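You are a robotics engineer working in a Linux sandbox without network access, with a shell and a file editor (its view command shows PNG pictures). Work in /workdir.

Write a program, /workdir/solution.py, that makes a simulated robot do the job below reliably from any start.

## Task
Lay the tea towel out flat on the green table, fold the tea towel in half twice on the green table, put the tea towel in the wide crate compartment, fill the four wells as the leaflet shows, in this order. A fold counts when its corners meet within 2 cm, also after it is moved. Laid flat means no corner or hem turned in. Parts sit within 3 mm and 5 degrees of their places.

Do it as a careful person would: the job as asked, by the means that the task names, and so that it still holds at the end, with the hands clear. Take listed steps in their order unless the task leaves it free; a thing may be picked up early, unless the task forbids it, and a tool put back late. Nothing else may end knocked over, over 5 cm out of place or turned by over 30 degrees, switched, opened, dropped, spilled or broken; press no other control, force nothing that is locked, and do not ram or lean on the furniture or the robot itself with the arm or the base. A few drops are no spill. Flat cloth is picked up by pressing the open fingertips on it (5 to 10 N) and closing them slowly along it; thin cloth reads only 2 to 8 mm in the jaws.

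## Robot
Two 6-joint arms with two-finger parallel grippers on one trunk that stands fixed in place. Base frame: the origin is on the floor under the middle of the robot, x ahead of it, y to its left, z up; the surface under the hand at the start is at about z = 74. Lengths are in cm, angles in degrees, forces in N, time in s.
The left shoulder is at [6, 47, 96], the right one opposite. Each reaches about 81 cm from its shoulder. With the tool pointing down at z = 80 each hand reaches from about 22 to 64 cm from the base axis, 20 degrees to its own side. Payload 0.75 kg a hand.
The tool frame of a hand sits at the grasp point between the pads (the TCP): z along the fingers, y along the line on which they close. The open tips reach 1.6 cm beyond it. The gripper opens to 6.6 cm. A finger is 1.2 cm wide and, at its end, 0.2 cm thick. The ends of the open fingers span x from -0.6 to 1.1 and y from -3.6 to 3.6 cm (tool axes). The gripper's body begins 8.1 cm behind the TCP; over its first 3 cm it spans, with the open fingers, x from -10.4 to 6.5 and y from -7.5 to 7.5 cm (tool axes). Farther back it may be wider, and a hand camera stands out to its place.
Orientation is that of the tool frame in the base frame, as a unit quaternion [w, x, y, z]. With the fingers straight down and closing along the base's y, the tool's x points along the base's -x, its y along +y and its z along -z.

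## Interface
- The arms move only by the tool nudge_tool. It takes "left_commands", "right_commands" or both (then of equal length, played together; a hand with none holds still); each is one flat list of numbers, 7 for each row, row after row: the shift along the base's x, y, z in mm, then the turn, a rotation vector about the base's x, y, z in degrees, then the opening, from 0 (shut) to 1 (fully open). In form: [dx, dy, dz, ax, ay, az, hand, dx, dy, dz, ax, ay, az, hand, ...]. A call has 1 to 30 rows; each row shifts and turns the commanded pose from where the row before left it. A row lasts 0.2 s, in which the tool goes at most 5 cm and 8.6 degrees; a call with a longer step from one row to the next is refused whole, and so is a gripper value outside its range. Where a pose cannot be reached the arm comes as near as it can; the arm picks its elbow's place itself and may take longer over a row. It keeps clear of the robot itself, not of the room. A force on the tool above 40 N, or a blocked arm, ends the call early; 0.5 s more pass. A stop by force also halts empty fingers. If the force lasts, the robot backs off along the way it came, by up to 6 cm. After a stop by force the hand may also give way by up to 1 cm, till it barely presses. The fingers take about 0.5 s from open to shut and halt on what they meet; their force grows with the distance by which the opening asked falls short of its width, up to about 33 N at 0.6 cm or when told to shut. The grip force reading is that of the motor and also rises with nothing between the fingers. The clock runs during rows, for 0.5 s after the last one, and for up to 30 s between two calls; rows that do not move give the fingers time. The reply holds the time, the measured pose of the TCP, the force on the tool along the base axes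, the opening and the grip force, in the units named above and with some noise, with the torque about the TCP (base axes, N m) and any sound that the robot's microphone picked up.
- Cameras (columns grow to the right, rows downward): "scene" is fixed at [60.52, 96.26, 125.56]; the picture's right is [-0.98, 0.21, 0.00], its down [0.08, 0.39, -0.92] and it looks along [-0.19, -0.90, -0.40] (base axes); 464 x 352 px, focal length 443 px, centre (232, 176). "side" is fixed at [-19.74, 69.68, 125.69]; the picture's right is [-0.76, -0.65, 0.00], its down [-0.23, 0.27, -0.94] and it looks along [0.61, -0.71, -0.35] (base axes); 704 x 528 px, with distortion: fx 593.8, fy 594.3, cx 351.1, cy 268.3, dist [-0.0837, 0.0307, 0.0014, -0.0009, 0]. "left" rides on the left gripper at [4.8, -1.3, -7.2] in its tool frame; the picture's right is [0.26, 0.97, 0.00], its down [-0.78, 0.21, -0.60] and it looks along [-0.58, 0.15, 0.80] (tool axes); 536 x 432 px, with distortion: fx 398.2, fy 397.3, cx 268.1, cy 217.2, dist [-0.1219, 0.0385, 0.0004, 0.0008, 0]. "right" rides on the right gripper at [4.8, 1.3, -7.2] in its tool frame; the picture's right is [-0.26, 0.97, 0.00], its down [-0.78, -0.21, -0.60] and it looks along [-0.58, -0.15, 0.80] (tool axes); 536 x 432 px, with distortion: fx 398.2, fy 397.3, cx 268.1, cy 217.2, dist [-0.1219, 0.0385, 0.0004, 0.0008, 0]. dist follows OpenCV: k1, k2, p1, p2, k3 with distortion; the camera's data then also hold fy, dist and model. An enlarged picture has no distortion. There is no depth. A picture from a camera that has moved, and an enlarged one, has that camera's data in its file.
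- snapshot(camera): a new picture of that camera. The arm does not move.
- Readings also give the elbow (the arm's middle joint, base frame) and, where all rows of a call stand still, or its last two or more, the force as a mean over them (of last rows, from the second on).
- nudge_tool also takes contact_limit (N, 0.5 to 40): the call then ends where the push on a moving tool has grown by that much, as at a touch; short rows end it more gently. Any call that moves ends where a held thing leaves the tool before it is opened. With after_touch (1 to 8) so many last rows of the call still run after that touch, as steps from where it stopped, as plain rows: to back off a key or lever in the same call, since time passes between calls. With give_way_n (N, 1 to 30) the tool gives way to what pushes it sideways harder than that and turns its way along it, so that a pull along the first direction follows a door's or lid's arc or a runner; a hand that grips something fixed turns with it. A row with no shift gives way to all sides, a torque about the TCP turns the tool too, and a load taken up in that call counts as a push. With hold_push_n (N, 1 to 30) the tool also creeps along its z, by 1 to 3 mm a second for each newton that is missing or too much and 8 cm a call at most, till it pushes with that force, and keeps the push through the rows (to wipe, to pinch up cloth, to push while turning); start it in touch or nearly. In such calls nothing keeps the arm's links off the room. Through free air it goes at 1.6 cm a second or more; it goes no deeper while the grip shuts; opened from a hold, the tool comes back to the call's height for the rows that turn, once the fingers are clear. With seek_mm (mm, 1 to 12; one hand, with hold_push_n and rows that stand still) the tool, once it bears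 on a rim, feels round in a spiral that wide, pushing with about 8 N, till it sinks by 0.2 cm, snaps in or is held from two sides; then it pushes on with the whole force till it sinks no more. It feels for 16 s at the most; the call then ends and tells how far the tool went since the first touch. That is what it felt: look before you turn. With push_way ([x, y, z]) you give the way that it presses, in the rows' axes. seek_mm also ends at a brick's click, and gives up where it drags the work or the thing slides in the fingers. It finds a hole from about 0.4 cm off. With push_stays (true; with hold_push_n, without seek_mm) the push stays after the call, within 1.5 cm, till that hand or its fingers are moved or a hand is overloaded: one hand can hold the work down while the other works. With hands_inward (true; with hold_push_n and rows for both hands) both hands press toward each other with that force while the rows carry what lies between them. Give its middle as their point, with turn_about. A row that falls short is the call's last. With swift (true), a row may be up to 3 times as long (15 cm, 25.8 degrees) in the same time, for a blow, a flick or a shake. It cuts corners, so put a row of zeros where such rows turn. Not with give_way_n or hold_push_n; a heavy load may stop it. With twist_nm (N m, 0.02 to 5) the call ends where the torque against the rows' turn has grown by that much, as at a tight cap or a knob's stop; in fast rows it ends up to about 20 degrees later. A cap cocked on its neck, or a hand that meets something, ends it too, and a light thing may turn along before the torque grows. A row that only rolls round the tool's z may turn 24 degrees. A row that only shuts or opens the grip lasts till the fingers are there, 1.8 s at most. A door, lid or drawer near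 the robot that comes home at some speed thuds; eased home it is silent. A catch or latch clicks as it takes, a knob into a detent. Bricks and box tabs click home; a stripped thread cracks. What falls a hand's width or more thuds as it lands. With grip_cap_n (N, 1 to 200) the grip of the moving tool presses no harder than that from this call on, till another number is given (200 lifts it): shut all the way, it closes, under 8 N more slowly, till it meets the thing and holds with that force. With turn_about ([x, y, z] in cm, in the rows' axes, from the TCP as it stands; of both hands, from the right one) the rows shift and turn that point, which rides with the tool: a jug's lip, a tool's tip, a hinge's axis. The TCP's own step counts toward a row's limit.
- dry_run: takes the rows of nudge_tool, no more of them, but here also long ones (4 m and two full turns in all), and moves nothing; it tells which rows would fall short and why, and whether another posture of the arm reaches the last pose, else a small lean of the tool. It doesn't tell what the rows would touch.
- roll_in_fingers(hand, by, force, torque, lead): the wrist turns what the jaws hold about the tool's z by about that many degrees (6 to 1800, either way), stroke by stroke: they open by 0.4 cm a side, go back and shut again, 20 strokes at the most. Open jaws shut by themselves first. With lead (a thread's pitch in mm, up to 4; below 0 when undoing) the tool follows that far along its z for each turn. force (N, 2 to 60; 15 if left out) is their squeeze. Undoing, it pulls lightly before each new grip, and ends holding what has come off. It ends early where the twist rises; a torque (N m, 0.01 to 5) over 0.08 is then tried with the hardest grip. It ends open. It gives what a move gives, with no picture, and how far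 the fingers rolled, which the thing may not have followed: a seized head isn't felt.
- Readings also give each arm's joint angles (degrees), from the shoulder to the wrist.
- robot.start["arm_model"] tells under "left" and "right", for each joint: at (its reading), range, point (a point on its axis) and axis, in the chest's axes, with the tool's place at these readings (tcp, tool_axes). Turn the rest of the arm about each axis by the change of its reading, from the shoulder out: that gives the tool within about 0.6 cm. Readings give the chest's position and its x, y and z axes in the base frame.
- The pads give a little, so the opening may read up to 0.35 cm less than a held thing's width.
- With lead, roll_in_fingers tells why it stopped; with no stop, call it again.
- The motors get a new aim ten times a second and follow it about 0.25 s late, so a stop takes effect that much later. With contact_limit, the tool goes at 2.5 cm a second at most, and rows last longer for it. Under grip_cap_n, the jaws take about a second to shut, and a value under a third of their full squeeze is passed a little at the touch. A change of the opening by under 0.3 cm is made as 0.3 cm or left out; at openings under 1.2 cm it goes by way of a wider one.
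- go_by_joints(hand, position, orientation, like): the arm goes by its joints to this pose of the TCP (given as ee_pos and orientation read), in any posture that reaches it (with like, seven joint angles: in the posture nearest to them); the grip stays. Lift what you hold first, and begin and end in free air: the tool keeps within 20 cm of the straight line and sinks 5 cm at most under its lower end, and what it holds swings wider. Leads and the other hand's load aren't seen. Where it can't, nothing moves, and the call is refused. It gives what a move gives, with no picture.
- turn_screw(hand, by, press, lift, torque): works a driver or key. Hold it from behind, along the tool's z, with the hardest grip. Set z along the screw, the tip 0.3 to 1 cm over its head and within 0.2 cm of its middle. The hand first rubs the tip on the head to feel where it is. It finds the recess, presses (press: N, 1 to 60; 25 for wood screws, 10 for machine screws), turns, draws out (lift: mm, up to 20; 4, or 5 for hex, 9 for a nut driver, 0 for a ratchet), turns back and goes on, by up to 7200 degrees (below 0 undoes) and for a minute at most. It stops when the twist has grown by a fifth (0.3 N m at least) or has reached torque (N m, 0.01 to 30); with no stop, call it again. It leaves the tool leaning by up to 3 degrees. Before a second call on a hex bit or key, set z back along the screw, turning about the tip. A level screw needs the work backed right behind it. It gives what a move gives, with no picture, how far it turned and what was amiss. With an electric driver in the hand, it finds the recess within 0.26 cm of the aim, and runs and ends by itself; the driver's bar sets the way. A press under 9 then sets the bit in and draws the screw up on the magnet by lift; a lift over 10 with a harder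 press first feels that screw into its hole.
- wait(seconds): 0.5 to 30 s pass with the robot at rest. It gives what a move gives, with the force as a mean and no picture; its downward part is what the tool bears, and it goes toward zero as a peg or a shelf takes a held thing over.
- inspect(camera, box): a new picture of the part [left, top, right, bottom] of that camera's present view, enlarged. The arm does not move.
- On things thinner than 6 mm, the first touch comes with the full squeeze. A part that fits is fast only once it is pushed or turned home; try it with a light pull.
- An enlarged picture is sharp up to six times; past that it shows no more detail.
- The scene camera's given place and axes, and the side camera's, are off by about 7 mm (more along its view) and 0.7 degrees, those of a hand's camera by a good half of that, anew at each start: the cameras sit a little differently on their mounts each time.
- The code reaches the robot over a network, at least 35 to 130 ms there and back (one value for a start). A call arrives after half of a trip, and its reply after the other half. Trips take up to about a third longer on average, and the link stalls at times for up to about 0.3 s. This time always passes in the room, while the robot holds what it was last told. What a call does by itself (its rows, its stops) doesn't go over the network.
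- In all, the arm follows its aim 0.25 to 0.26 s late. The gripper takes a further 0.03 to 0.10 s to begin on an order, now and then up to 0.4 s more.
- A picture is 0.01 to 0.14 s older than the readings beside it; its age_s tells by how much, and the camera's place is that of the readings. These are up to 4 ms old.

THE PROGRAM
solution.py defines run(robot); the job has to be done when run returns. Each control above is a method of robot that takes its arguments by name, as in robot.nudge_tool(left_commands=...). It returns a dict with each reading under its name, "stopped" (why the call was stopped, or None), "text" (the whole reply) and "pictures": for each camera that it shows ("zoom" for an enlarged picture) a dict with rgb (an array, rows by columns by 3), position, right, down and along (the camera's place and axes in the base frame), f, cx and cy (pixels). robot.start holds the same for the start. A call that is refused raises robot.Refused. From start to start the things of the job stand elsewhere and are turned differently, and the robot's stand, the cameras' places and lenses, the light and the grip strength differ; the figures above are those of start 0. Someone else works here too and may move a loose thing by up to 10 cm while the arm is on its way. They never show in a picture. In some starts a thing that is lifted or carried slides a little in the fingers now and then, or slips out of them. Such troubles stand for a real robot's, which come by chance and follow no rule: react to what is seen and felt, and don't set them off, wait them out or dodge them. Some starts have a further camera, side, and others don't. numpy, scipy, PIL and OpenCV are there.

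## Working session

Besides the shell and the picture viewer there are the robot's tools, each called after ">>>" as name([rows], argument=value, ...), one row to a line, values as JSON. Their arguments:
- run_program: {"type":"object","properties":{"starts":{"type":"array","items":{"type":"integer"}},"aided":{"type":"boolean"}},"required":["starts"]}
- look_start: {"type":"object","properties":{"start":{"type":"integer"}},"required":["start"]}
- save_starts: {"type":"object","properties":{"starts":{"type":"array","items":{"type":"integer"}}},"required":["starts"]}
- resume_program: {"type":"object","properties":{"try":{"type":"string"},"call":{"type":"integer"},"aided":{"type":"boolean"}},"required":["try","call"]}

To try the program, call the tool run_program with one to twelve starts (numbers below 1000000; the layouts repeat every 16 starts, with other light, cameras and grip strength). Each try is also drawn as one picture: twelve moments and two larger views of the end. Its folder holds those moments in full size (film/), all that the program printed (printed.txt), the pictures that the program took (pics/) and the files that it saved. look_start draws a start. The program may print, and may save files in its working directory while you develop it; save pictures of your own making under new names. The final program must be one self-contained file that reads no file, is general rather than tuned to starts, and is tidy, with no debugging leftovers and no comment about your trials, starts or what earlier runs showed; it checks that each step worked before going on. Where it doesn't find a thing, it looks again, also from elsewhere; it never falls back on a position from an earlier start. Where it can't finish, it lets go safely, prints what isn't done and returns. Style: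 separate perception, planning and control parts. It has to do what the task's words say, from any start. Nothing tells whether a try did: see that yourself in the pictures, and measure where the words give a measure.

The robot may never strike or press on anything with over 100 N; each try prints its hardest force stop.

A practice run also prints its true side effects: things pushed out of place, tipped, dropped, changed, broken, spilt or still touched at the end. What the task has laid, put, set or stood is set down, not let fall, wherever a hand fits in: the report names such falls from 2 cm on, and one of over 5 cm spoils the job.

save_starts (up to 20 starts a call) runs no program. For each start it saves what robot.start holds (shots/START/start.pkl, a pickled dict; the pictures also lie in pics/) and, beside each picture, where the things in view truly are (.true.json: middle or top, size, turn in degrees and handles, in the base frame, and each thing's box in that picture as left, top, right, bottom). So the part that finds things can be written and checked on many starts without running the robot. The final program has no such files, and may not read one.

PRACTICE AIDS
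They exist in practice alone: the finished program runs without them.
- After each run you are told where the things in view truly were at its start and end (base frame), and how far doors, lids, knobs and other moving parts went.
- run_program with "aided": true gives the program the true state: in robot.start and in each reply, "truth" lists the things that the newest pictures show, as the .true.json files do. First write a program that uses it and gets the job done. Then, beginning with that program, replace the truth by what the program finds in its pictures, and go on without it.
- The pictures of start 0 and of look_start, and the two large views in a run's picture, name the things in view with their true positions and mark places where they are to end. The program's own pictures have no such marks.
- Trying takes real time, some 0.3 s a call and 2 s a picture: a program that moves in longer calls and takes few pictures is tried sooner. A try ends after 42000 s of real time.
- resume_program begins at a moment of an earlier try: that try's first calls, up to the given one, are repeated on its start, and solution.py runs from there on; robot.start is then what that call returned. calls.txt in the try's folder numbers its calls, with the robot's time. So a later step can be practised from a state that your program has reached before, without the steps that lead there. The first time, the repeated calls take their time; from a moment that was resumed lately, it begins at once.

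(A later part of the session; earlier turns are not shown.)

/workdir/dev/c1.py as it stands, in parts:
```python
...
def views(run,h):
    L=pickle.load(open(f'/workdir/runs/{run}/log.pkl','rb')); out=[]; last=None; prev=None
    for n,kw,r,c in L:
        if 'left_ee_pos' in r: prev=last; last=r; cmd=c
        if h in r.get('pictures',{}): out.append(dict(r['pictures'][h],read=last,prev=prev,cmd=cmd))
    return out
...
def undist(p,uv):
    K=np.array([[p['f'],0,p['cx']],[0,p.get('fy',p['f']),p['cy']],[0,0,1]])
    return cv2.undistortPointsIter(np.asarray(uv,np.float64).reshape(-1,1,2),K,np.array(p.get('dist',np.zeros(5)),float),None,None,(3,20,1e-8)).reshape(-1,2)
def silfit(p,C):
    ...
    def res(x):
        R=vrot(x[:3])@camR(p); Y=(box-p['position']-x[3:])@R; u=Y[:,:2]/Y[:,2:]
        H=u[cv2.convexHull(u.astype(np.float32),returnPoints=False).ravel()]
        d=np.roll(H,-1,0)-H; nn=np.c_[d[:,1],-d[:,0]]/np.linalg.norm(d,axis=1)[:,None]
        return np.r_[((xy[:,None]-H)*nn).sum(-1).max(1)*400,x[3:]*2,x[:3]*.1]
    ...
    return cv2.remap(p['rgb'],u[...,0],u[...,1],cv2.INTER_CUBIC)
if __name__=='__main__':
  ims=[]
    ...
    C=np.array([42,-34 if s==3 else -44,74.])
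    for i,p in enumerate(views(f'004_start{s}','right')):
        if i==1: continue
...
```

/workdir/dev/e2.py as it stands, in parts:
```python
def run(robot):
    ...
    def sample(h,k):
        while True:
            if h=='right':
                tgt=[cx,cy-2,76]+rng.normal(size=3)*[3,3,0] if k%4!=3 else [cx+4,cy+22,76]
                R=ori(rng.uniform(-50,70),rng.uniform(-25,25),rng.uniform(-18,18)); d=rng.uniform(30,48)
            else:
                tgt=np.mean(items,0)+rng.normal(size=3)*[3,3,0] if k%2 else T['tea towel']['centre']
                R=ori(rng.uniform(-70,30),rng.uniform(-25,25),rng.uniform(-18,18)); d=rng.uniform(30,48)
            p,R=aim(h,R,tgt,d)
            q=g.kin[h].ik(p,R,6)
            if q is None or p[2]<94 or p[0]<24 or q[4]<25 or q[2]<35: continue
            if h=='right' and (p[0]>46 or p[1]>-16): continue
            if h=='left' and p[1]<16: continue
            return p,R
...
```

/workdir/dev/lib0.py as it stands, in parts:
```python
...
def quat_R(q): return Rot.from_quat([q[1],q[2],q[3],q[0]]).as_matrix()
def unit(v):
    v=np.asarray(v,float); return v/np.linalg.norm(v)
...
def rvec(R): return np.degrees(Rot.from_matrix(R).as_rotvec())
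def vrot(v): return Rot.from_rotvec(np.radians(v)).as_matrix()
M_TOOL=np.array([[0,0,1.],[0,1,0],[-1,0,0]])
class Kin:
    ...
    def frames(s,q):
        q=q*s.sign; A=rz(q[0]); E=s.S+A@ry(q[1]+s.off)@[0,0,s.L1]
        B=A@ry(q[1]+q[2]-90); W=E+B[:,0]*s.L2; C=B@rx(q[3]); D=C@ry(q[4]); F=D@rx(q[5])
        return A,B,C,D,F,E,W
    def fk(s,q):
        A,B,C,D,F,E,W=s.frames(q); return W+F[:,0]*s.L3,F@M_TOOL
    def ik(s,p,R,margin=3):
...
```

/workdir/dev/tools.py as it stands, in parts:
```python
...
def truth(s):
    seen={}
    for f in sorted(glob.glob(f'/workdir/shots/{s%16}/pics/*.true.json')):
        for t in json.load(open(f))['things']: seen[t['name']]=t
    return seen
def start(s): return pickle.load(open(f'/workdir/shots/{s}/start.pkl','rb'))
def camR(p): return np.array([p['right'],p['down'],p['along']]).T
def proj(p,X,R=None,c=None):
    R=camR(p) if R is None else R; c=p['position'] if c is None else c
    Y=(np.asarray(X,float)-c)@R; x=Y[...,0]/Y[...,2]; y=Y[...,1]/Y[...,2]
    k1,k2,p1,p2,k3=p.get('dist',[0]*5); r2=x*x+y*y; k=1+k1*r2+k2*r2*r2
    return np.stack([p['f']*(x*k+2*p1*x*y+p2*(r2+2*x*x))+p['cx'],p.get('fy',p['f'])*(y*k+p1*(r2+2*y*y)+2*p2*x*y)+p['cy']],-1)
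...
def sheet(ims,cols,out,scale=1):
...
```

View /workdir/view/a.png

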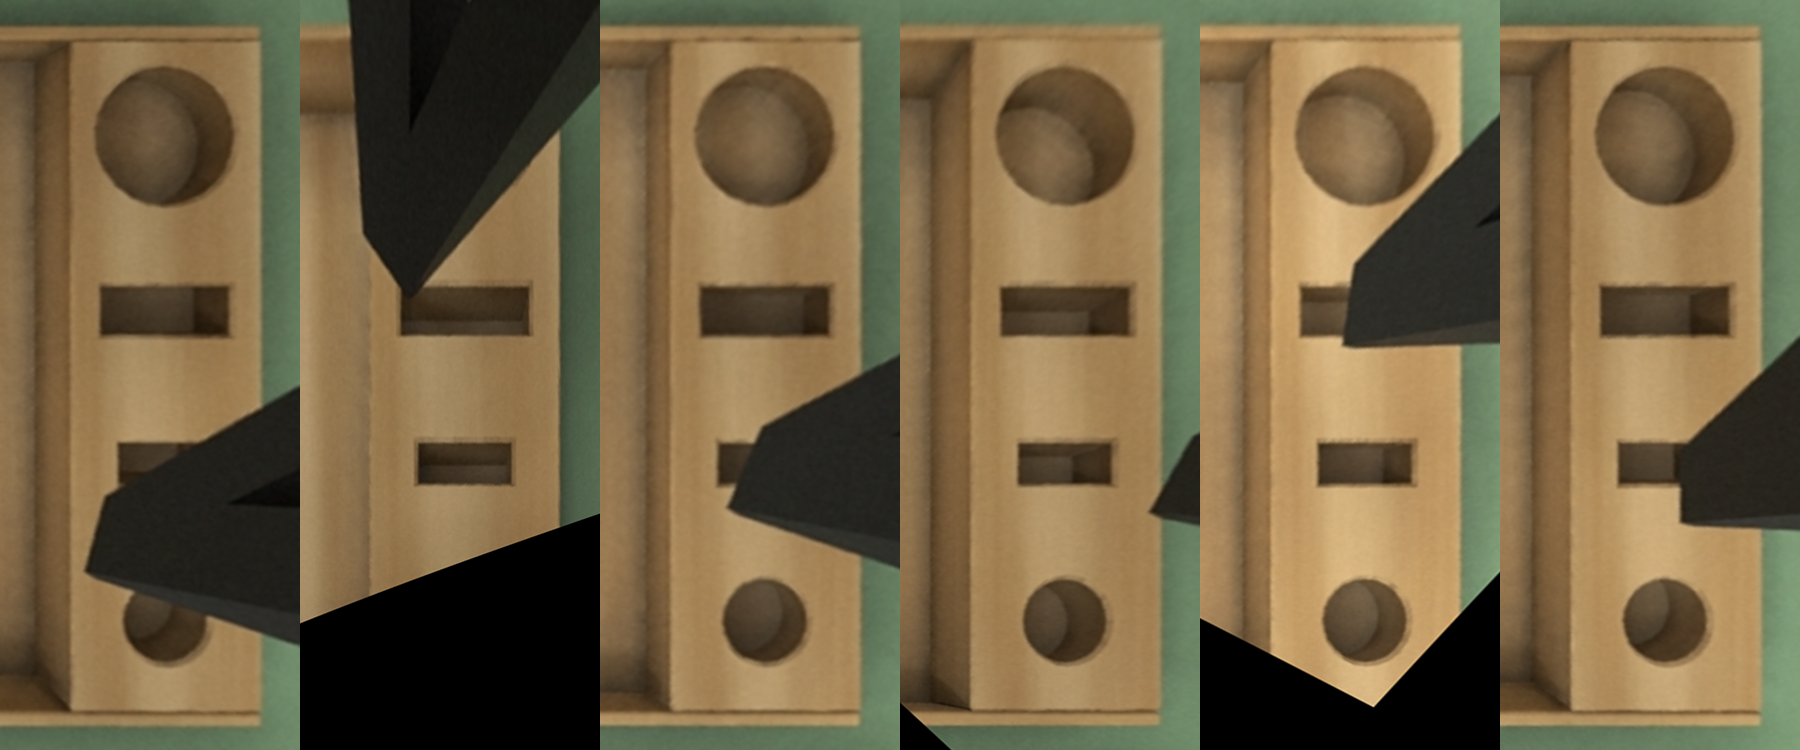

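```bash
cd /workdir/dev; cat > c2.py <<'EOF'
from c1 import *
def seg(a,b,step=0.5,trim=0.25):
    a,b=np.array(a,float),np.array(b,float); L=np.linalg.norm(b-a); t=(b-a)/L
    s=np.linspace(trim,L-trim,max(2,int(L/step)))[:,None]; return np.c_[a+s*t,np.tile(t,(len(s),1))]
def rect(cx,cy,a,b,z,step=0.5):
    c=[(cx-a,cy-b,z),(cx+a,cy-b,z),(cx+a,cy+b,z),(cx-a,cy+b,z)]
    return np.vstack([seg(c[i],c[(i+1)%4],step) for i in range(4)])
def circ(cx,cy,r,z,n=30):
    t=np.linspace(0,2*np.pi,n,endpoint=False); return np.c_[cx+r*np.cos(t),cy+r*np.sin(t),t*0+z,-np.sin(t),np.cos(t),t*0]
def model(w):
    wy=w[0]; z=w[1]
    return np.vstack([circ(w[2],wy,w[3],z),rect(w[4],wy,w[5],w[6],z,.3),rect(w[7],wy,w[8],w[9],z,.3),circ(w[10],wy,w[11],z,20)])
W0=np.array([-10.6,3.6,9.52,2.8,2.54,1.02,2.6,-3.56,.87,1.9,-9.82,1.7])
def fingermask(vs):
    m=np.percentile([v['rgb'].max(2) for v in vs],70,axis=0)<75
    return cv2.dilate(cv2.morphologyEx(m.astype(np.uint8),cv2.MORPH_CLOSE,np.ones((9,9))),np.ones((11,11)))>0
def edges(p,R,c,M,bad,rng,feat):
    u=proj(p,M[:,:3],R,c); t=proj(p,M[:,:3]+M[:,3:]*.01,R,c)-u; n=np.c_[t[:,1],-t[:,0]]/np.linalg.norm(t,axis=1)[:,None]
    s=np.arange(-rng-1,rng+1.01,.5); P=u[:,None]+s[None,:,None]*n[:,None]
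    ok=(P[...,0]>2).all(1)&(P[...,0]<533).all(1)&(P[...,1]>2).all(1)&(P[...,1]<429).all(1)&(((M[:,:3]-c)@R)[:,2]>5)
    ok&=map_coordinates(bad.astype(float),[P[...,1],P[...,0]],order=0).max(1)==0
    v=map_coordinates(feat,[P[...,1],P[...,0]],order=1); g=abs(v[:,2:]-v[:,:-2]); k=g[:,1:-1].argmax(1)+1; i=np.arange(len(k))
    a,b,cc=g[i,k-1],g[i,k],g[i,k+1]; d=s[1:-1][k]+.25*np.clip((a-cc)/(a-2*b+cc-1e-9),-1,1)
    ok&=(b>0.02)&(abs(d)<rng-.5)
    return ok,u+d[:,None]*n,n
def outer(c,C):
    out=[]
    cs=np.array([(-14,-14.4),(14,-14.4),(14,14.4),(-14,14.4)])
    for i in range(4):
        a,b=cs[i],cs[(i+1)%4]; n=unit([b[1]-a[1],a[0]-b[0]]); z=0 if (c[:2]-C[:2]-a)@n>0 else 3.6
        out.append(seg([*a,z],[*b,z],.6,1))
    return np.vstack(out)
def refine(p,C,x,bad,w=W0):
    f=cv2.GaussianBlur(p['rgb'].astype(np.float32),(0,0),0.8); lum=np.log(f.sum(2)+20); ch=f[...,0]-f[...,1]; ch=ch/250
    off=np.r_[C,0,0,0]
    for rng in(5,3,2.5):
        R=vrot(x[:3])@camR(p); c=p['position']+x[3:]
        M1=model(w)+off; M2=outer(c,C)+off
        o1,u1,n1=edges(p,R,c,M1,bad,rng,lum); o2,u2,n2=edges(p,R,c,M2,bad,rng,ch)
        X=np.vstack([M1[o1],M2[o2]])[:,:3]; u=np.vstack([u1[o1],u2[o2]]); n=np.vstack([n1[o1],n2[o2]])
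        o=least_squares(lambda x:np.r_[((proj(p,X,vrot(x[:3])@camR(p),p['position']+x[3:])-u)*n).sum(1),x[3:]*.3],x,loss='cauchy',f_scale=.5); x=o.x
    cov=np.linalg.pinv(o.jac.T@o.jac)*.25
    return x,np.median(abs(o.fun)),np.sqrt(np.diag(cov)),(o1,u1,n1,M2[o2,:3],u2[o2],n2[o2])
if __name__=='__main__':
  D={}
  for s in (0,11,3):
    C=np.array([42,-34 if s==3 else -44,74.]); vs=views(f'004_start{s}','right'); bad=fingermask(vs); D[s]=[]
    for i,p in enumerate(vs):
        if i<2 or (i-2)%4==3: continue
        x,n,m=silfit(p,C); x,m,sd,e=refine(p,C,x,bad)
        if e[0].sum()<40: continue
        R=vrot(x[:3])@camR(p); c=p['position']+x[3:]; Rt=quat_R(p['read']['right_orientation']); pt=np.array(p['read']['right_ee_pos'])
        dt=c+vrot(x[:3])@(pt-p['position'])-pt
        print(s,i,'rot',x[:3],'in tool',Rt.T@x[:3],'dtcp',dt,'in tool',Rt.T@dt,'res %.2f'%m,sd[:3].max().round(2))
        D[s].append((p,x,e,C))
  pickle.dump(D,open('d2.pkl','wb'))
EOF
python3 c2.py
```

```text
0 2 rot [-1.78  0.83 -1.1 ] in tool [1.37 0.04 1.79] dtcp [-0.05  0.28  0.6 ] in tool [ 0.42  0.1  -0.51] res 0.25 0.13
0 3 rot [-1.65  0.31 -1.18] in tool [1.02 0.63 1.67] dtcp [-0.3   0.22  0.73] in tool [ 0.59  0.05 -0.56] res 0.28 0.12
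0 4 rot [-1.61  0.8  -1.56] in tool [ 1.72 -0.06  1.65] dtcp [0.09 0.21 0.43] in tool [ 0.05  0.21 -0.44] res 0.18 0.16
0 6 rot [ 0.66  1.99 -1.12] in tool [-1.66  0.27  1.69] dtcp [-0.69  0.32  0.67] in tool [-0.19  0.76 -0.64] res 0.32 0.09
0 7 rot [-1.77  0.49 -1.17] in tool [1.33 0.38 1.68] dtcp [-0.13  0.32  0.59] in tool [ 0.41  0.12 -0.54] res 0.23 0.12
0 8 rot [-1.91  0.37 -1.76] in tool [ 1.81 -0.7   1.76] dtcp [0.26 0.29 0.38] in tool [-0.04  0.34 -0.42] res 0.21 0.16
0 10 rot [-1.52 -0.05 -1.97] in tool [0.27 1.34 2.09] dtcp [-0.69  0.15  0.63] in tool [ 0.63  0.5  -0.5 ] res 0.19 0.14
0 11 rot [-1.95  0.8  -1.24] in tool [1.48 0.5  1.88] dtcp [-0.18  0.3   0.59] in tool [ 0.44  0.22 -0.48] res 0.18 0.11
0 12 rot [ 0.87  1.94 -0.65] in tool [-1.61  0.62  1.39] dtcp [-0.62  0.48  0.6 ] in tool [-0.21  0.77 -0.59] res 0.27 0.1
0 14 rot [-0.96  1.66 -1.49] in tool [-1.21  1.11  1.79] dtcp [-0.61  0.12  0.76] in tool [ 0.13  0.77 -0.59] res 0.24 0.08
0 15 rot [-1.57  0.41 -1.64] in tool [0.81 1.06 1.88] dtcp [-0.5   0.23  0.63] in tool [ 0.59  0.31 -0.51] res 0.24 0.16
0 16 rot [-0.86  0.85 -1.24] in tool [1.03 0.67 1.23] dtcp [-0.41  0.21  0.39] in tool [ 0.42  0.17 -0.41] res 0.26 0.1
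0 18 rot [-0.79  1.17 -1.64] in tool [-0.86  1.21  1.58] dtcp [-0.71 -0.04  0.5 ] in tool [ 0.39  0.62 -0.45] res 0.34 0.11
0 19 rot [-1.49  0.37 -1.35] in tool [0.93 0.59 1.73] dtcp [-0.39  0.14  0.77] in tool [ 0.64  0.03 -0.6 ] res 0.14 0.22
0 20 rot [-1.57  1.01 -1.31] in tool [1.3  0.49 1.81] dtcp [-0.04  0.27  0.62] in tool [ 0.35  0.15 -0.56] res 0.23 0.16
11 2 rot [3.38 0.27 0.43] in tool [-2.28  1.8  -1.8 ] dtcp [ 0.22 -0.19  0.15] in tool [-0.21 -0.08 -0.23] res 0.18 0.1
11 3 rot [ 2.99 -0.99 -0.35] in tool [-1.66 -2.69  0.29] dtcp [0.37 0.55 0.33] in tool [-0.67  0.22 -0.23] res 0.15 0.09
11 4 rot [ 3.03 -0.05  0.83] in tool [-2.43  1.52 -1.27] dtcp [ 0.2  -0.09  0.21] in tool [-0.17  0.03 -0.25] res 0.18 0.16
11 6 rot [1.9  1.9  0.33] in tool [-1.01  2.4  -0.74] dtcp [-0.19 -0.22  0.02] in tool [ 0.08 -0.27  0.03] res 0.19 0.1
11 7 rot [ 2.24  1.05 -0.1 ] in tool [-1.53  1.94  0.03] dtcp [ 0.   -0.12 -0.02] in tool [-0.05 -0.1   0.04] res 0.29 0.12
11 8 rot [2.78 0.35 0.32] in tool [-2.66  0.82 -0.43] dtcp [0.19 0.1  0.16] in tool [-0.17  0.13 -0.17] res 0.17 0.16
11 10 rot [ 2.15 -2.39  0.4 ] in tool [ 1.04 -2.97 -0.74] dtcp [0.52 0.4  0.59] in tool [-0.73 -0.29 -0.4 ] res 0.28 0.08
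11 11 rot [3.37 0.72 0.05] in tool [-2.77  1.41 -1.48] dtcp [ 0.11 -0.03  0.02] in tool [-0.11 -0.01 -0.05] res 0.22 0.11
11 12 rot [1.77 1.75 0.89] in tool [-0.31  2.34 -1.17] dtcp [-0.05 -0.17 -0.  ] in tool [-0.07 -0.16  0.02] res 0.16 0.11
11 14 rot [3.37 1.67 0.59] in tool [-3.08 -1.33 -1.81] dtcp [-0.19  0.17 -0.25] in tool [-0.07  0.29  0.19] res 0.14 0.15
11 15 rot [3.35 0.62 0.82] in tool [-2.64  1.18 -1.98] dtcp [ 0.16 -0.08  0.13] in tool [-0.12 -0.06 -0.18] res 0.10 0.11
11 16 rot [ 1.82 -2.77  0.1 ] in tool [ 0.8  -3.2  -0.37] dtcp [0.53 0.32 0.71] in tool [-0.82 -0.21 -0.41] res 0.24 0.1
11 18 rot [ 3.51 -0.66  0.31] in tool [-0.66 -3.34 -1.13] dtcp [0.06 0.77 0.2 ] in tool [-0.74  0.27 -0.15] res 0.22 0.09
11 19 rot [3.34 0.96 0.6 ] in tool [-3.13 -0.23 -1.61] dtcp [ 0.05  0.2  -0.06] in tool [-0.12  0.17  0.01] res 0.15 0.16
11 20 rot [2.69 0.32 0.07] in tool [-2.63  0.68  0.07] dtcp [0.25 0.16 0.19] in tool [-0.23  0.2  -0.17] res 0.13 0.09
3 2 rot [-0.27 -1.43  1.39] in tool [ 0.06 -1.46 -1.38] dtcp [ 0.15  0.06 -0.21] in tool [-0.12  0.07  0.23] res 0.26 0.09
3 3 rot [-0.39 -1.32  1.48] in tool [ 1.03 -1.24 -1.22] dtcp [ 0.3  -0.   -0.21] in tool [-0.25 -0.1   0.25] res 0.20 0.09
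3 4 rot [-1.97 -0.98  1.  ] in tool [ 1.56  1.59 -0.94] dtcp [ 0.1  -0.12 -0.4 ] in tool [ 0.11 -0.2   0.36] res 0.19 0.09
3 6 rot [-0.14 -1.31  1.7 ] in tool [-0.72 -1.15 -1.66] dtcp [ 0.1   0.01 -0.27] in tool [-0.04  0.04  0.29] res 0.19 0.09
3 7 rot [-1.4  -1.04  0.71] in tool [ 1.65 -0.45 -0.8 ] dtcp [-0.08 -0.21 -0.49] in tool [ 0.1  -0.32  0.41] res 0.16 0.09
3 8 rot [ 0.01 -1.11  1.12] in tool [-0.47 -1.25 -0.85] dtcp [-0.13 -0.15 -0.43] in tool [-0.01 -0.06  0.47] res 0.28 0.13
3 10 rot [-0.17 -1.47  0.98] in tool [-0.29 -1.39 -1.07] dtcp [-0.17 -0.04 -0.51] in tool [ 0.02 -0.11  0.52] res 0.18 0.1
3 11 rot [-0.35 -1.32  1.67] in tool [ 0.04 -1.32 -1.7 ] dtcp [ 0.14 -0.04 -0.27] in tool [-0.11 -0.03  0.28] res 0.26 0.08
3 12 rot [ 0.09 -1.28  1.65] in tool [-1.03 -1.15 -1.41] dtcp [-0.01  0.05 -0.31] in tool [0.09 0.05 0.3 ] res 0.25 0.1
3 14 rot [-0.68 -1.2   1.44] in tool [ 0.89 -0.99 -1.49] dtcp [ 0.32 -0.09 -0.28] in tool [-0.28 -0.17  0.28] res 0.13 0.09
3 15 rot [ 0.08 -1.07  1.78] in tool [-0.9  -1.26 -1.38] dtcp [ 0.04 -0.06 -0.24] in tool [-0.01  0.02  0.25] res 0.28 0.13
3 16 rot [-2.25 -0.59  1.15] in tool [ 1.12  1.81 -1.49] dtcp [ 0.1  -0.33 -0.26] in tool [ 0.32 -0.23  0.18] res 0.22 0.06
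3 18 rot [-0.53 -1.54  0.93] in tool [ 1.47 -0.97 -0.66] dtcp [-0.04  0.12 -0.58] in tool [-0.17  0.08  0.56] res 0.24 0.12
3 19 rot [-0.29 -1.42  1.41] in tool [ 0.12 -1.45 -1.4 ] dtcp [-0.01 -0.19 -0.37] in tool [-0.04 -0.19  0.37] res 0.23 0.15
3 20 rot [-0.09 -1.15  1.1 ] in tool [ 0.08 -1.39 -0.77] dtcp [-0.19 -0.21 -0.48] in tool [-0.05 -0.11  0.54] res 0.26 0.12
```

```bash
cd /workdir/dev; cat > c3.py <<'EOF'
from c2 import *
D=pickle.load(open('d2.pkl','rb')); k=Kin('right',start(0))
for s in D:
    rows=[]
    for p,x,e,C in D[s]:
        q=np.array(p['read']['right_joint angles'])[[0,1,3,4,5,6]]; q0=np.array(p['prev']['right_joint angles'])[[0,1,3,4,5,6]]
        A,B,Cc,Dd,F,E,W=k.frames(q); Rt=F@M_TOOL; pt=np.array(p['read']['right_ee_pos']); dt=p['position']+x[3:]+vrot(x[:3])@(pt-p['position'])-pt
        DT=Dd@M_TOOL
        rows.append((q[3],'q %s dir %s  g_w %s rot_w %s d_w %s'%(q[3:].round(0),''.join('+' if d>0 else '-' for d in q-q0),(DT.T@[0,0,-1])[:2],DT.T@x[:3],DT.T@dt)))
    print(s); [print(r[1]) for r in sorted(rows)]
EOF
python3 c3.py
```

```text
0
q [-17. 111. -23.] dir -++-+-  g_w [-0.31  0.29] rot_w [0.77 1.12 2.08] d_w [ 0.77  0.21 -0.5 ]
q [ -6. 107.  -1.] dir ++--++  g_w [-0.3   0.11] rot_w [0.83 1.05 1.88] d_w [ 0.59  0.31 -0.51]
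q [ -5.  82. -65.] dir --+---  g_w [-0.05  0.08] rot_w [0.74 1.29 1.58] d_w [ 0.73 -0.1  -0.45]
q [-4. 98. 79.] dir +-+--+  g_w [-0.11  0.08] rot_w [1.05 1.63 1.76] d_w [-0.34  0.03 -0.42]
q [ -4. 109.  20.] dir +-+-+-  g_w [-0.47  0.07] rot_w [0.74 0.95 1.67] d_w [ 0.54  0.26 -0.56]
q [ -3. 100.  32.] dir ++--++  g_w [-0.42  0.05] rot_w [0.93 1.03 1.67] d_w [ 0.29  0.32 -0.54]
q [ -0. 116.  22.] dir ++-+++  g_w [-0.39  0.01] rot_w [0.64 0.89 1.73] d_w [ 0.59  0.27 -0.6 ]
q [  1.  98. -84.] dir -+--+-  g_w [-0.24 -0.01] rot_w [0.98 1.32 1.79] d_w [ 0.78 -0.04 -0.6 ]
q [ 1. 93. 57.] dir +-++-+  g_w [-0.06 -0.02] rot_w [0.98 1.41 1.65] d_w [-0.15  0.15 -0.44]
q [ 2. 71. 19.] dir --++-+  g_w [ 0.06 -0.03] rot_w [0.75 0.97 1.23] d_w [ 0.34  0.3  -0.4 ]
q [  5. 110.  36.] dir --++-+  g_w [-0.36 -0.09] rot_w [0.76 1.17 1.81] d_w [ 0.2   0.33 -0.56]
q [  8. 112.  31.] dir --++++  g_w [-0.35 -0.13] rot_w [1.   1.2  1.88] d_w [ 0.26  0.42 -0.48]
q [  8. 109.  44.] dir ++-+++  g_w [-0.41 -0.13] rot_w [0.95 0.98 1.79] d_w [ 0.23  0.36 -0.5 ]
q [  15.   91. -119.] dir --+-+-  g_w [-0.15 -0.26] rot_w [1.03 1.33 1.69] d_w [ 0.76 -0.2  -0.64]
q [  23.   82. -108.] dir --++--  g_w [-0.1  -0.38] rot_w [1.1  1.33 1.39] d_w [ 0.8  -0.04 -0.59]
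11
q [-17. 111. -23.] dir -++-+-  g_w [-0.31  0.3 ] rot_w [-3.35  0.   -1.81] d_w [0.05 0.3  0.19]
q [-14.  88.  68.] dir +-+--+  g_w [-0.15  0.24] rot_w [-2.6  -0.05 -0.74] d_w [ 0.28 -0.03  0.03]
q [-12.  72.  52.] dir --++--  g_w [-0.03  0.19] rot_w [-2.47 -0.03  0.03] d_w [ 0.05 -0.11  0.04]
q [ -6. 107.  -1.] dir ++--++  g_w [-0.3  0.1] rot_w [-3.13 -0.19 -1.61] d_w [-0.12  0.18  0.01]
q [-5. 98. 78.] dir +-+--+  g_w [-0.11  0.08] rot_w [-2.36  0.17 -1.18] d_w [ 0.14 -0.1   0.02]
q [ -3. 100.  32.] dir ++--++  g_w [-0.42  0.05] rot_w [-3.1  -0.25 -1.48] d_w [-0.08 -0.07 -0.05]
q [  0.  98. -84.] dir -+--+-  g_w [-0.23 -0.01] rot_w [-3.39  0.3  -1.13] d_w [ 0.19  0.76 -0.16]
q [ 0. 82. 22.] dir -+-++-  g_w [-0.04 -0.01] rot_w [-2.78 -0.26 -0.42] d_w [-0.21  0.06 -0.17]
q [ 2. 70. 19.] dir --++-+  g_w [ 0.06 -0.03] rot_w [-2.7  -0.22  0.07] d_w [-0.29  0.11 -0.17]
q [  8. 108.  43.] dir ++-+++  g_w [-0.41 -0.13] rot_w [-2.88 -0.26 -1.81] d_w [-0.09 -0.2  -0.23]
q [  8. 112.  31.] dir --++++  g_w [-0.34 -0.13] rot_w [-2.87 -0.35 -1.99] d_w [-0.07 -0.11 -0.18]
q [ 9. 99. 39.] dir ++--++  g_w [-0.13 -0.15] rot_w [-2.85 -0.34 -1.27] d_w [-0.15 -0.08 -0.25]
q [ 10.  68. -58.] dir --++--  g_w [-0.02 -0.16] rot_w [-3.16 -0.02  0.3 ] d_w [-0.17  0.69 -0.23]
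q [  15.   91. -119.] dir --+++-  g_w [-0.14 -0.25] rot_w [-3.1   0.51 -0.75] d_w [ 0.09  0.78 -0.4 ]
q [  23.   82. -108.] dir --++--  g_w [-0.1  -0.38] rot_w [-3.29  0.25 -0.37] d_w [ 0.07  0.85 -0.41]
3
q [-17.  76.  70.] dir ++--++  g_w [-0.12  0.28] rot_w [ 0.89 -1.26 -1.38] d_w [-0.02 -0.    0.25]
q [-14.  84.  13.] dir +-+-+-  g_w [-0.05  0.24] rot_w [ 1.28 -0.98 -1.22] d_w [-0.22 -0.16  0.25]
q [-12.  74.  78.] dir ++--++  g_w [-0.02  0.2 ] rot_w [ 0.91 -1.25 -1.41] d_w [-0.03  0.1   0.3 ]
q [-8. 65. 66.] dir --+--+  g_w [0.11 0.12] rot_w [ 0.76 -1.13 -1.66] d_w [-0.05 -0.02  0.29]
q [-7. 78. 42.] dir ++-++-  g_w [0.09 0.11] rot_w [ 1.03 -1.04 -1.38] d_w [-0.13 -0.03  0.23]
q [-4. 63. 39.] dir +-+---  g_w [0.09 0.06] rot_w [ 0.86 -1.   -1.7 ] d_w [-0.07 -0.09  0.28]
q [-3. 98. 62.] dir ++---+  g_w [-0.31  0.05] rot_w [ 0.88 -1.   -0.85] d_w [ 0.04 -0.04  0.47]
q [ 0. 73. 12.] dir --+-++  g_w [ 0.04 -0.01] rot_w [ 1.07 -0.78 -1.49] d_w [-0.24 -0.23  0.28]
q [ 1. 84. 36.] dir --+--+  g_w [-0.04 -0.02] rot_w [ 0.96 -1.1  -1.4 ] d_w [ 0.08 -0.17  0.37]
q [  2. 105.  44.] dir ++-+++  g_w [-0.42 -0.03] rot_w [ 1.03 -0.95 -0.77] d_w [ 0.04 -0.12  0.54]
q [  5. 108.   4.] dir -+-+++  g_w [-0.25 -0.09] rot_w [ 1.53 -0.87 -0.66] d_w [-0.18  0.07  0.56]
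q [  8.  92. -82.] dir -+-++-  g_w [-0.14 -0.14] rot_w [ 1.8  -1.32 -0.93] d_w [-0.18 -0.14  0.36]
q [10. 97. 55.] dir ++--++  g_w [-0.12 -0.18] rot_w [ 0.98 -1.03 -1.07] d_w [ 0.11 -0.05  0.52]
q [ 16. 108. -18.] dir ---++-  g_w [-0.15 -0.28] rot_w [ 1.42 -0.95 -0.8 ] d_w [-0.01 -0.34  0.41]
q [  16.   73. -100.] dir --++--  g_w [-0.06 -0.27] rot_w [ 1.58 -1.42 -1.49] d_w [-0.29 -0.27  0.18]
```

```bash
cd /workdir/dev; cat > c4.py <<'EOF'
from c2 import *
D=pickle.load(open('d2.pkl','rb')); k=Kin('right',start(0))
def qof(r,h='right'): 
    return k.ik(np.array(r[h+'_ee_pos']),quat_R(r[h+'_orientation']),-9)
def grav(q):
    A,B,Cc,Dd,F,E,W=k.frames(q); pt=W+F[:,0]*k.L3
    ms=[((k.S+E)/2+0*E,.8),((E+W)/2,.75),(W+F[:,0]*8,.7)]
    ax=[(k.S,A[:,2],0),(k.S,A[:,1],0),(E,B[:,1],1),(W,B[:,0],2),(W,Cc[:,1],2),(W,F[:,0],2)]
    return np.array([sum(np.cross(c-o,[0,0,-m*9.81])@a/100 for c,m in ms[i:]) for o,a,i in ax])
for name,use in(('offsets',[]),('+sag',['g']),('+play',['d']),('+gain',['k']),('+sag+play',['g','d']),('+sag+play+gain',['g','d','k'])):
  print(name)
  for s in D:
    obs=[]
    for p,x,e,C in D[s]:
        q=np.array(p['read']['right_joint angles'])[[0,1,3,4,5,6]]; q0=np.array(p['prev']['right_joint angles'])[[0,1,3,4,5,6]]
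        pt,Rt=k.fk(q); obs.append((q,np.sign(q-q0),grav(q),Rt.T@(p['position']-pt),Rt.T@camR(p),vrot(x[:3])@camR(p),p['position']+x[3:]))
    def res(v,show=False):
        r=[]
        for q,d,g,cp,cR,R,c in obs:
            dq=v[:6].copy()
            if 'g' in use: dq+=v[12:18]*g
            if 'd' in use: dq+=v[18:24]*d
            if 'k' in use: dq+=v[24:30]*(q-[20,10,80,0,90,20])/57
            pt,Rt=k.fk(q+dq); Rm=Rt@vrot(v[6:9])@cR; cm=pt+Rt@(cp+v[9:12])
            tgt=c+R[:,2]*35
            r.append(np.r_[rvec(R@Rm.T)/.2,(tgt-cm-Rm[:,2]*35)/.1])
        if show: return np.array(r)
        return np.r_[np.ravel(r),v[:6]/3,v[6:9]/.4,v[9:12]/.4,v[12:]/1.]
    o=least_squares(res,np.zeros(30)); v=o.x; r=res(v,True)
    print(' ',s,'off',v[:6],'cam',v[6:12],*(['sag',v[12:18]] if 'g' in use else []),*(['play',v[18:24]] if 'd' in use else []),*(['gain',v[24:]] if 'k' in use else []),'\n     rms deg',r[:,:3].std(0)*.2,'cm',r[:,3:].std(0)*.1)
EOF
python3 c4.py
```

```text
offsets
  0 off [ 0.27  0.12 -0.71 -0.81  1.79  1.83] cam [-0.05 -0.05 -0.    0.09  0.43 -0.22] 
     rms deg [0.19 0.15 0.09] cm [0.07 0.03 0.07]
  11 off [-1.21 -0.06 -0.07  2.74  0.49 -1.93] cam [-0.21 -0.49 -0.04 -0.29 -0.07 -0.01] 
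     rms deg [0.09 0.11 0.08] cm [0.04 0.04 0.04]
  3 off [ 0.51 -0.39  0.36 -1.11 -1.22 -0.63] cam [ 0.12  0.33  0.    0.1  -0.12  0.36] 
     rms deg [0.13 0.08 0.07] cm [0.06 0.09 0.12]
+sag
  0 off [ 0.21  0.49 -0.98 -0.78  1.84  1.78] cam [ 0.01 -0.03 -0.    0.09  0.47 -0.19] sag [-0.   -0.07  0.05 -0.13 -0.18  0.  ] 
     rms deg [0.18 0.14 0.09] cm [0.06 0.03 0.04]
  11 off [-1.2  -0.1  -0.32  2.74  0.42 -1.93] cam [-0.22 -0.49 -0.04 -0.29 -0.07 -0.03] sag [ 0.    0.01  0.1  -0.07 -0.2   0.  ] 
     rms deg [0.09 0.12 0.08] cm [0.04 0.04 0.03]
  3 off [ 0.55 -0.89  0.98 -1.15 -1.29 -0.58] cam [ 0.08  0.37 -0.    0.06 -0.12  0.33] sag [-0.    0.09 -0.15  0.01  0.15  0.  ] 
     rms deg [0.14 0.11 0.07] cm [0.05 0.07 0.06]
+play
  0 off [ 0.26  0.1  -0.74 -0.81  1.84  1.83] cam [-0.05 -0.05 -0.    0.08  0.44 -0.2 ] play [ 0.02 -0.04  0.01 -0.    0.   -0.06] 
     rms deg [0.18 0.13 0.09] cm [0.06 0.03 0.06]
  11 off [-1.21 -0.07 -0.05  2.74  0.48 -1.94] cam [-0.21 -0.49 -0.04 -0.3  -0.07 -0.01] play [ 0.   -0.02 -0.02 -0.    0.   -0.03] 
     rms deg [0.09 0.11 0.07] cm [0.04 0.04 0.04]
  3 off [ 0.5  -0.42  0.42 -1.13 -1.26 -0.64] cam [ 0.1   0.35  0.    0.1  -0.11  0.34] play [-0.01  0.06 -0.04 -0.   -0.05  0.04] 
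     rms deg [0.13 0.11 0.08] cm [0.04 0.07 0.1 ]
+gain
  0 off [ 0.16  0.06 -0.49 -0.79  1.66  1.72] cam [ 0.02 -0.04 -0.01  0.1   0.49 -0.29] gain [-0.22 -0.57 -0.3   0.01 -0.11 -0.15] 
     rms deg [0.18 0.12 0.08] cm [0.05 0.03 0.05]
  11 off [-1.18 -0.16 -0.02  2.72  0.58 -1.94] cam [-0.23 -0.49 -0.04 -0.33 -0.07  0.05] gain [ 0.12 -0.1  -0.18 -0.02 -0.15 -0.03] 
     rms deg [0.09 0.11 0.05] cm [0.03 0.04 0.03]
  3 off [ 0.54 -0.53  0.53 -1.17 -1.15 -0.57] cam [ 0.05  0.39 -0.    0.02 -0.11  0.43] gain [ 0.24  0.33 -0.24 -0.01 -0.36  0.06] 
     rms deg [0.13 0.1  0.08] cm [0.06 0.05 0.06]
+sag+play
  0 off [ 0.22  0.42 -0.96 -0.79  1.86  1.79] cam [-0.   -0.03 -0.    0.08  0.46 -0.18] sag [-0.   -0.06  0.05 -0.17 -0.11 -0.  ] play [ 0.01 -0.    0.01 -0.01  0.01 -0.04] 
     rms deg [0.19 0.14 0.08] cm [0.06 0.03 0.04]
  11 off [-1.19 -0.24 -0.61  2.72  0.43 -1.92] cam [-0.24 -0.49 -0.04 -0.29 -0.08 -0.03] sag [-0.    0.04  0.2  -0.06 -0.25 -0.  ] play [ 0.   -0.06 -0.03 -0.   -0.02 -0.04] 
     rms deg [0.09 0.1  0.07] cm [0.04 0.04 0.03]
  3 off [ 0.52 -0.87  1.   -1.15 -1.33 -0.61] cam [ 0.08  0.38 -0.    0.07 -0.11  0.31] sag [ 0.    0.09 -0.15 -0.09  0.29  0.  ] play [-0.01 -0.04 -0.05  0.   -0.02  0.03] 
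     rms deg [0.14 0.12 0.08] cm [0.04 0.06 0.06]
+sag+play+gain
  0 off [ 0.17  0.07 -0.39 -0.8   1.72  1.69] cam [ 0.01 -0.04 -0.01  0.1   0.49 -0.27] sag [-0.   -0.   -0.05 -0.04  0.12 -0.  ] play [ 0.   -0.    0.01 -0.01  0.01  0.06] gain [-0.21 -0.54 -0.3   0.03 -0.1  -0.19] 
     rms deg [0.18 0.12 0.08] cm [0.05 0.03 0.05]
  11 off [-1.17 -0.15 -0.16  2.71  0.59 -1.93] cam [-0.26 -0.48 -0.04 -0.33 -0.07  0.04] sag [ 0.    0.    0.06 -0.01  0.15  0.  ] play [ 0.01 -0.05 -0.03 -0.   -0.04  0.01] gain [ 0.14  0.02 -0.19  0.   -0.02 -0.03] 
     rms deg [0.08 0.1  0.06] cm [0.03 0.03 0.03]
  3 off [ 0.54 -0.63  1.03 -1.17 -1.12 -0.59] cam [ 0.05  0.39 -0.    0.03 -0.11  0.43] sag [-0.    0.02 -0.18  0.04  0.32  0.  ] play [-0.02 -0.01 -0.03 -0.   -0.01  0.05] gain [ 0.25  0.23 -0.21  0.02 -0.32  0.02] 
     rms deg [0.13 0.1  0.08] cm [0.05 0.04 0.06]
```

```bash
cd /workdir/dev; cat > t0.py <<'EOF'
from c2 import *
ims=[]
for s in (0,11,3):
    vs=views(f'004_start{s}','left'); T=truth(s)['tea towel']; c=T['centre']; bad=fingermask(vs); sc=[]
    for i,p in enumerate(vs):
        u=proj(p,np.array(T['own_corners']+T['corners'])).round().astype(int)
        ok=(u[:,0]>0)&(u[:,0]<536)&(u[:,1]>0)&(u[:,1]<432); u=u[ok]
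        sc.append((~bad[u[:,1],u[:,0]]).sum()-p['along'][2])
    for i in np.argsort(sc)[::-1][:3]:
        p=vs[i]; im=p['rgb'].copy()
        for k,u in enumerate(proj(p,T['own_corners'])): cv2.putText(im,str(k),tuple(u.astype(int)+[-5,5]),0,.5,(0,0,255),2)
        ims.append(im)
sheet(ims,3,'a.png')
EOF
python3 t0.py
```

```text
(no output)
```

View /workdir/view/a.png

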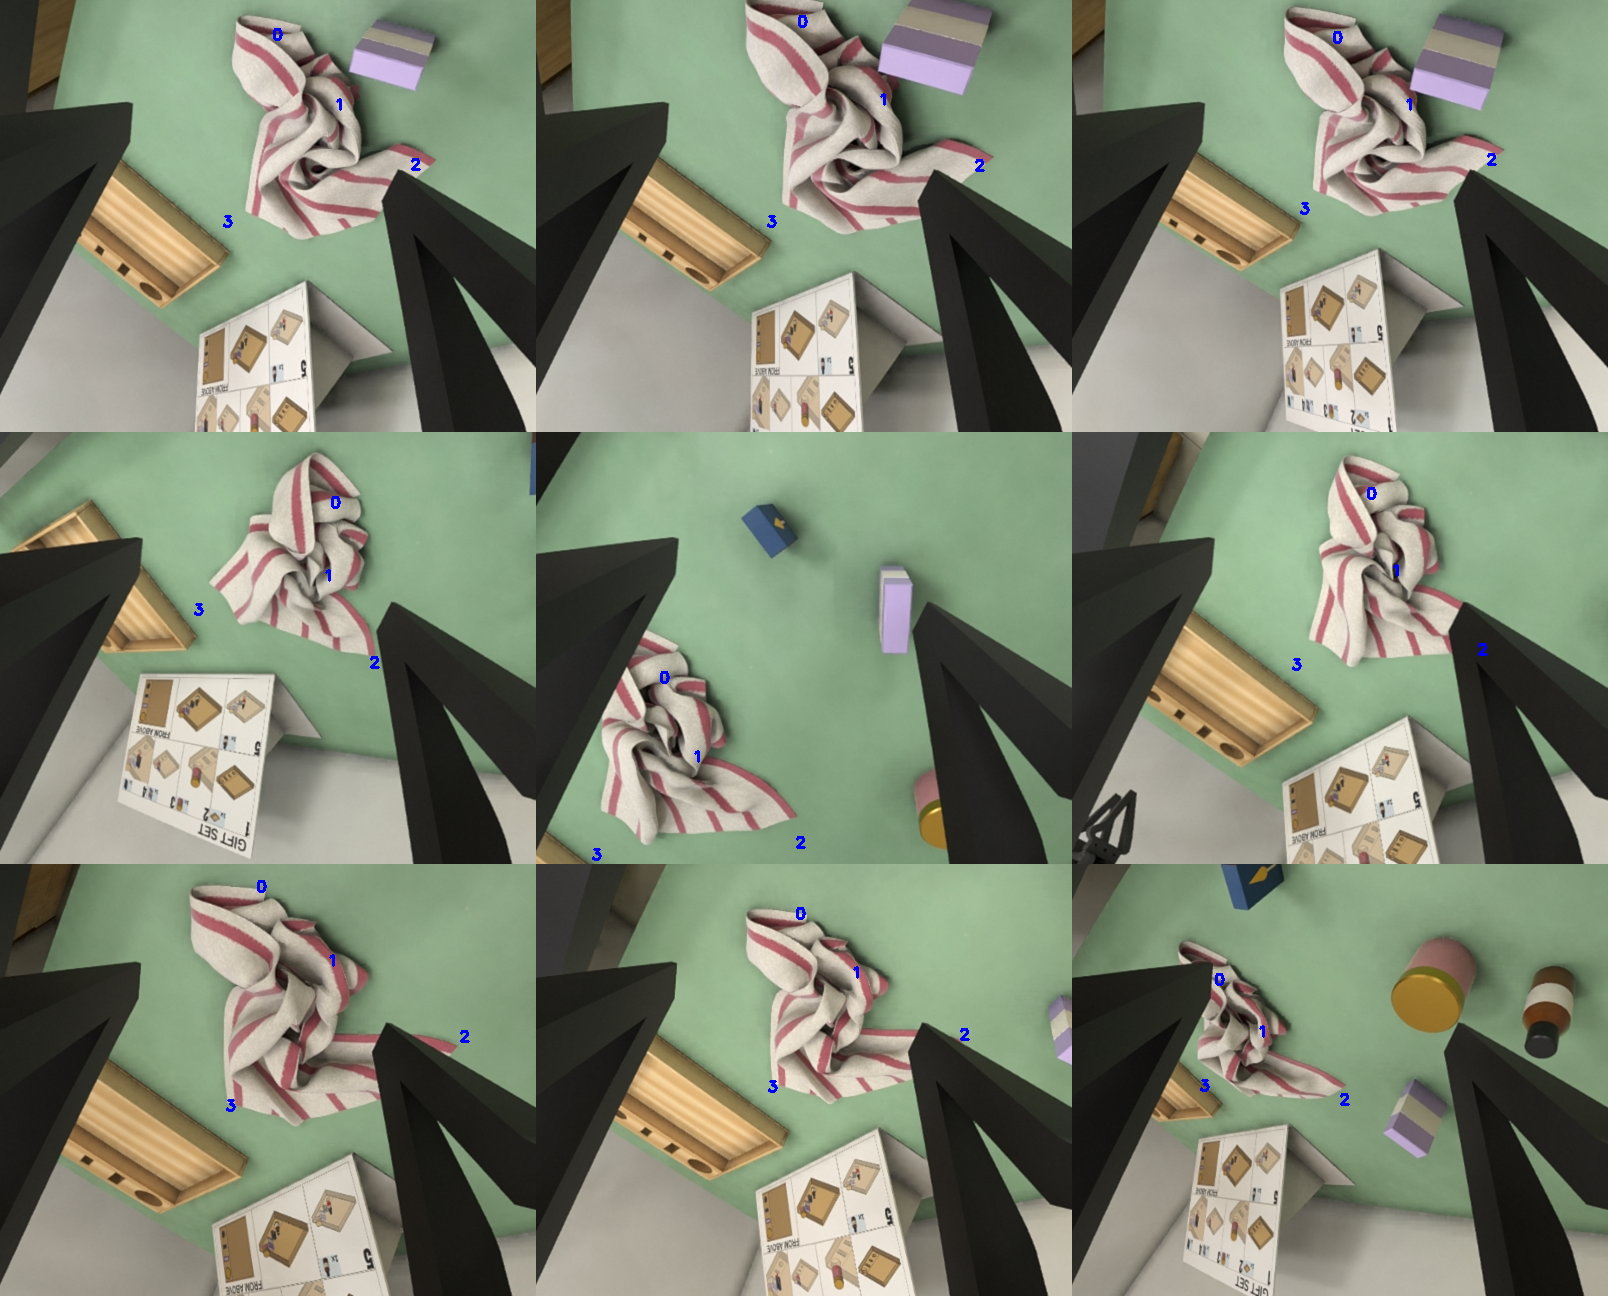

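```bash
cd /workdir/dev; cat > c5.py <<'EOF'
from c2 import *
import itertools
KIN={h:Kin(h,start(0)) for h in('left','right')}
def prep(run):
    V=[]
    for h in('left','right'):
        vs=views(run,h); bad=fingermask(vs)
        for i,p in enumerate(vs):
            r=p['read']; pt=np.array(r[h+'_ee_pos']); q=np.array(r[h+'_joint angles'])[[0,1,3,4,5,6]]
            pt,Rt=KIN[h].fk(q)
            g=cv2.cvtColor(p['rgb'],cv2.COLOR_RGB2GRAY)
            kp,de=cv2.SIFT_create(1500,contrastThreshold=0.012,enable_precise_upscale=True).detectAndCompute(g,(~bad).astype(np.uint8))
            de=np.sqrt(de/de.sum(1,keepdims=True))
            xy=undist(p,[k.pt for k in kp]); ray=np.c_[xy,np.ones(len(xy))]
            V.append(dict(h=h,i=i,p=p,q=q,cp=Rt.T@(p['position']-pt),cR=Rt.T@camR(p),ray=ray/np.linalg.norm(ray,axis=1)[:,None],de=de,size=np.array([k.size for k in kp])))
    return V
def pose(v,x):
    x=x[:12] if v['h']=='left' else x[12:]
    pt,Rt=KIN[v['h']].fk(v['q']+x[:6]); return Rt@vrot(x[6:9])@v['cR'],pt+Rt@(v['cp']+x[9:12])
def epi(da,db,t):
    e=np.einsum('ij,ij->i',np.cross(da,db),t); return e/np.sqrt((np.cross(db,t)**2).sum(1)+(np.cross(da,t)**2).sum(1)+1e-9)*400
def calib(V):
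    M=[]
    for a,b in itertools.combinations(range(len(V)),2):
        S=V[a]['de']@V[b]['de'].T; j=S.argmax(1); i=np.arange(len(j)); top=np.partition(S,-2,axis=1)[:,-2:]
        d=np.sqrt(np.maximum(2-2*top,1e-9)); ok=(S.argmax(0)[j]==i)&(d[:,1]<0.75*d[:,0])
        if ok.sum()<8: continue
        for u,w in zip(i[ok],j[ok]): M.append((a,b,*V[a]['ray'][u],*V[b]['ray'][w],max(V[a]['size'][u],V[b]['size'][w])))
    M=np.array(M); A=M[:,0].astype(int); B=M[:,1].astype(int); w=1/np.hypot(1,M[:,8]/6)
    sig=np.tile(np.r_[[1,1,1,2.5,2.5,2.5],[.35]*3,[.3]*3],2)
    def res(x,sel):
        P=[pose(v,x) for v in V]; R=np.array([p[0] for p in P]); c=np.array([p[1] for p in P])
        return epi(np.einsum('nij,nj->ni',R[A[sel]],M[sel,2:5]),np.einsum('nij,nj->ni',R[B[sel]],M[sel,5:8]),c[B[sel]]-c[A[sel]])*w[sel]
    x=np.zeros(24); al=np.ones(len(M),bool)
    for sc in(20,8,3,1.2,.6,.6):
        for it in range(3):
            r=res(x,al); J=np.array([(res(x+1e-3*e,al)-r)/1e-3 for e in np.eye(24)]).T
            W=1/(1+(r/sc)**2)**2/sc**2/4; H=J.T@(J*W[:,None])+np.diag(1/sig**2); x=x-np.linalg.solve(H,J.T@(W*r)+x/sig**2)
    r=res(x,al); inl=abs(r)<1
    hh=np.array([v['h']=='left' for v in V])
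    print('matches',len(M),'inl',inl.sum(),'LL',(inl&hh[A]&hh[B]).sum(),'LR',(inl&(hh[A]!=hh[B])).sum(),'med',np.median(abs(r)).round(2)); print(' L',x[:12],'\n R',x[12:],'\n sd',np.sqrt(np.diag(np.linalg.inv(H))))
    return x
if __name__=='__main__':
  for s in(0,11,3):
    V=prep(f'004_start{s}'); print(s,[len(v['de']) for v in V])
    calib(V); calib([v for v in V if v['i']<10])
EOF
time python3 c5.py
```

```text
0 [181, 808, 120, 672, 179, 694, 364, 696, 205, 712, 195, 673, 111, 648, 401, 634, 155, 596, 418, 753, 210, 612, 919, 495, 435, 669, 485, 743, 469, 655, 593, 694, 642, 814, 398, 649, 714, 763, 383, 642, 617, 620, 426]
matches 24505 inl 18122 LL 11407 LR 1240 med 0.26
 L [-0.93  0.11 -0.51  3.69  0.95 -0.09  0.04 -0.25 -0.06 -0.03  0.2   0.1 ] 
 R [ 0.03  0.07 -0.37 -0.75  1.7   1.81  0.03 -0.1  -0.01  0.18  0.57 -0.32] 
 sd [0.04 0.06 0.05 0.01 0.03 0.35 0.03 0.04 0.34 0.05 0.04 0.05 0.07 0.07 0.06 0.01 0.04 0.35 0.03 0.06 0.34 0.04 0.04 0.04]
matches 4939 inl 3707 LL 2572 LR 280 med 0.24
 L [-1.    0.26 -0.64  3.69  1.05 -0.12  0.07 -0.13 -0.02 -0.07  0.17  0.01] 
 R [ 0.03 -0.02 -0.1  -0.77  1.53  1.86  0.02 -0.08 -0.01  0.14  0.46 -0.22] 
 sd [0.11 0.18 0.16 0.04 0.11 0.35 0.06 0.11 0.34 0.12 0.07 0.15 0.18 0.21 0.28 0.04 0.23 0.36 0.07 0.14 0.34 0.09 0.09 0.1 ]
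11 [390, 810, 211, 731, 382, 779, 333, 698, 463, 721, 425, 740, 319, 745, 290, 681, 175, 707, 524, 706, 212, 606, 725, 358, 516, 578, 639, 609, 534, 643, 358, 748, 340, 573, 530, 576, 466, 686, 420, 510, 390, 608, 398]
matches 34692 inl 27082 LL 15114 LR 3643 med 0.25
 L [-1.08 -0.1  -0.09  4.32 -2.03  2.54  0.41 -0.01 -0.07  0.15  0.14 -0.46] 
 R [-1.54  0.04 -0.19  2.75  0.5  -1.54 -0.18 -0.39 -0.04 -0.39  0.03  0.01] 
 sd [0.02 0.05 0.04 0.01 0.03 0.34 0.02 0.03 0.34 0.03 0.04 0.03 0.04 0.04 0.05 0.01 0.04 0.35 0.02 0.03 0.34 0.02 0.03 0.02]
matches 7936 inl 6317 LL 3311 LR 962 med 0.22
 L [-0.96 -0.08 -0.    4.29 -2.16  2.59  0.48  0.13 -0.07  0.11  0.16 -0.47] 
 R [-1.59 -0.11  0.3   2.8   0.18 -1.5  -0.19 -0.46 -0.04 -0.36 -0.    0.09] 
 sd [0.05 0.1  0.1  0.01 0.08 0.35 0.05 0.09 0.34 0.05 0.05 0.06 0.09 0.13 0.16 0.02 0.12 0.35 0.05 0.09 0.35 0.05 0.06 0.05]
3 [329, 667, 272, 635, 595, 767, 487, 677, 269, 736, 187, 676, 161, 688, 342, 620, 178, 645, 168, 661, 389, 681, 610, 713, 620, 583, 447, 522, 627, 313, 397, 491, 590, 498, 498, 473, 552, 627, 495, 464, 601, 311, 413]
matches 32513 inl 25461 LL 10971 LR 4142 med 0.21
 L [-1.42 -0.14  0.38  1.88  1.64  1.26 -0.51 -0.36 -0.01  0.12  0.11 -0.63] 
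 R [ 0.93  0.49 -0.6  -1.11 -1.02 -0.93  0.04  0.43  0.01 -0.12 -0.25  0.52] 
 sd [0.03 0.04 0.05 0.01 0.04 0.35 0.03 0.03 0.34 0.03 0.04 0.04 0.04 0.04 0.04 0.   0.03 0.34 0.02 0.03 0.34 0.02 0.04 0.03]
matches 7498 inl 5871 LL 2469 LR 1142 med 0.21
 L [-1.38 -0.11  0.39  1.88  1.55  1.27 -0.37 -0.25 -0.04  0.02  0.2  -0.67] 
 R [ 0.85  0.51 -0.53 -1.12 -1.07 -0.94  0.02  0.41  0.   -0.13 -0.26  0.55] 
 sd [0.06 0.09 0.12 0.01 0.08 0.35 0.07 0.06 0.34 0.06 0.07 0.09 0.08 0.1  0.09 0.01 0.07 0.35 0.05 0.06 0.34 0.04 0.06 0.06]
real	0m30.771s
user	0m45.121s
sys	0m2.245s
```

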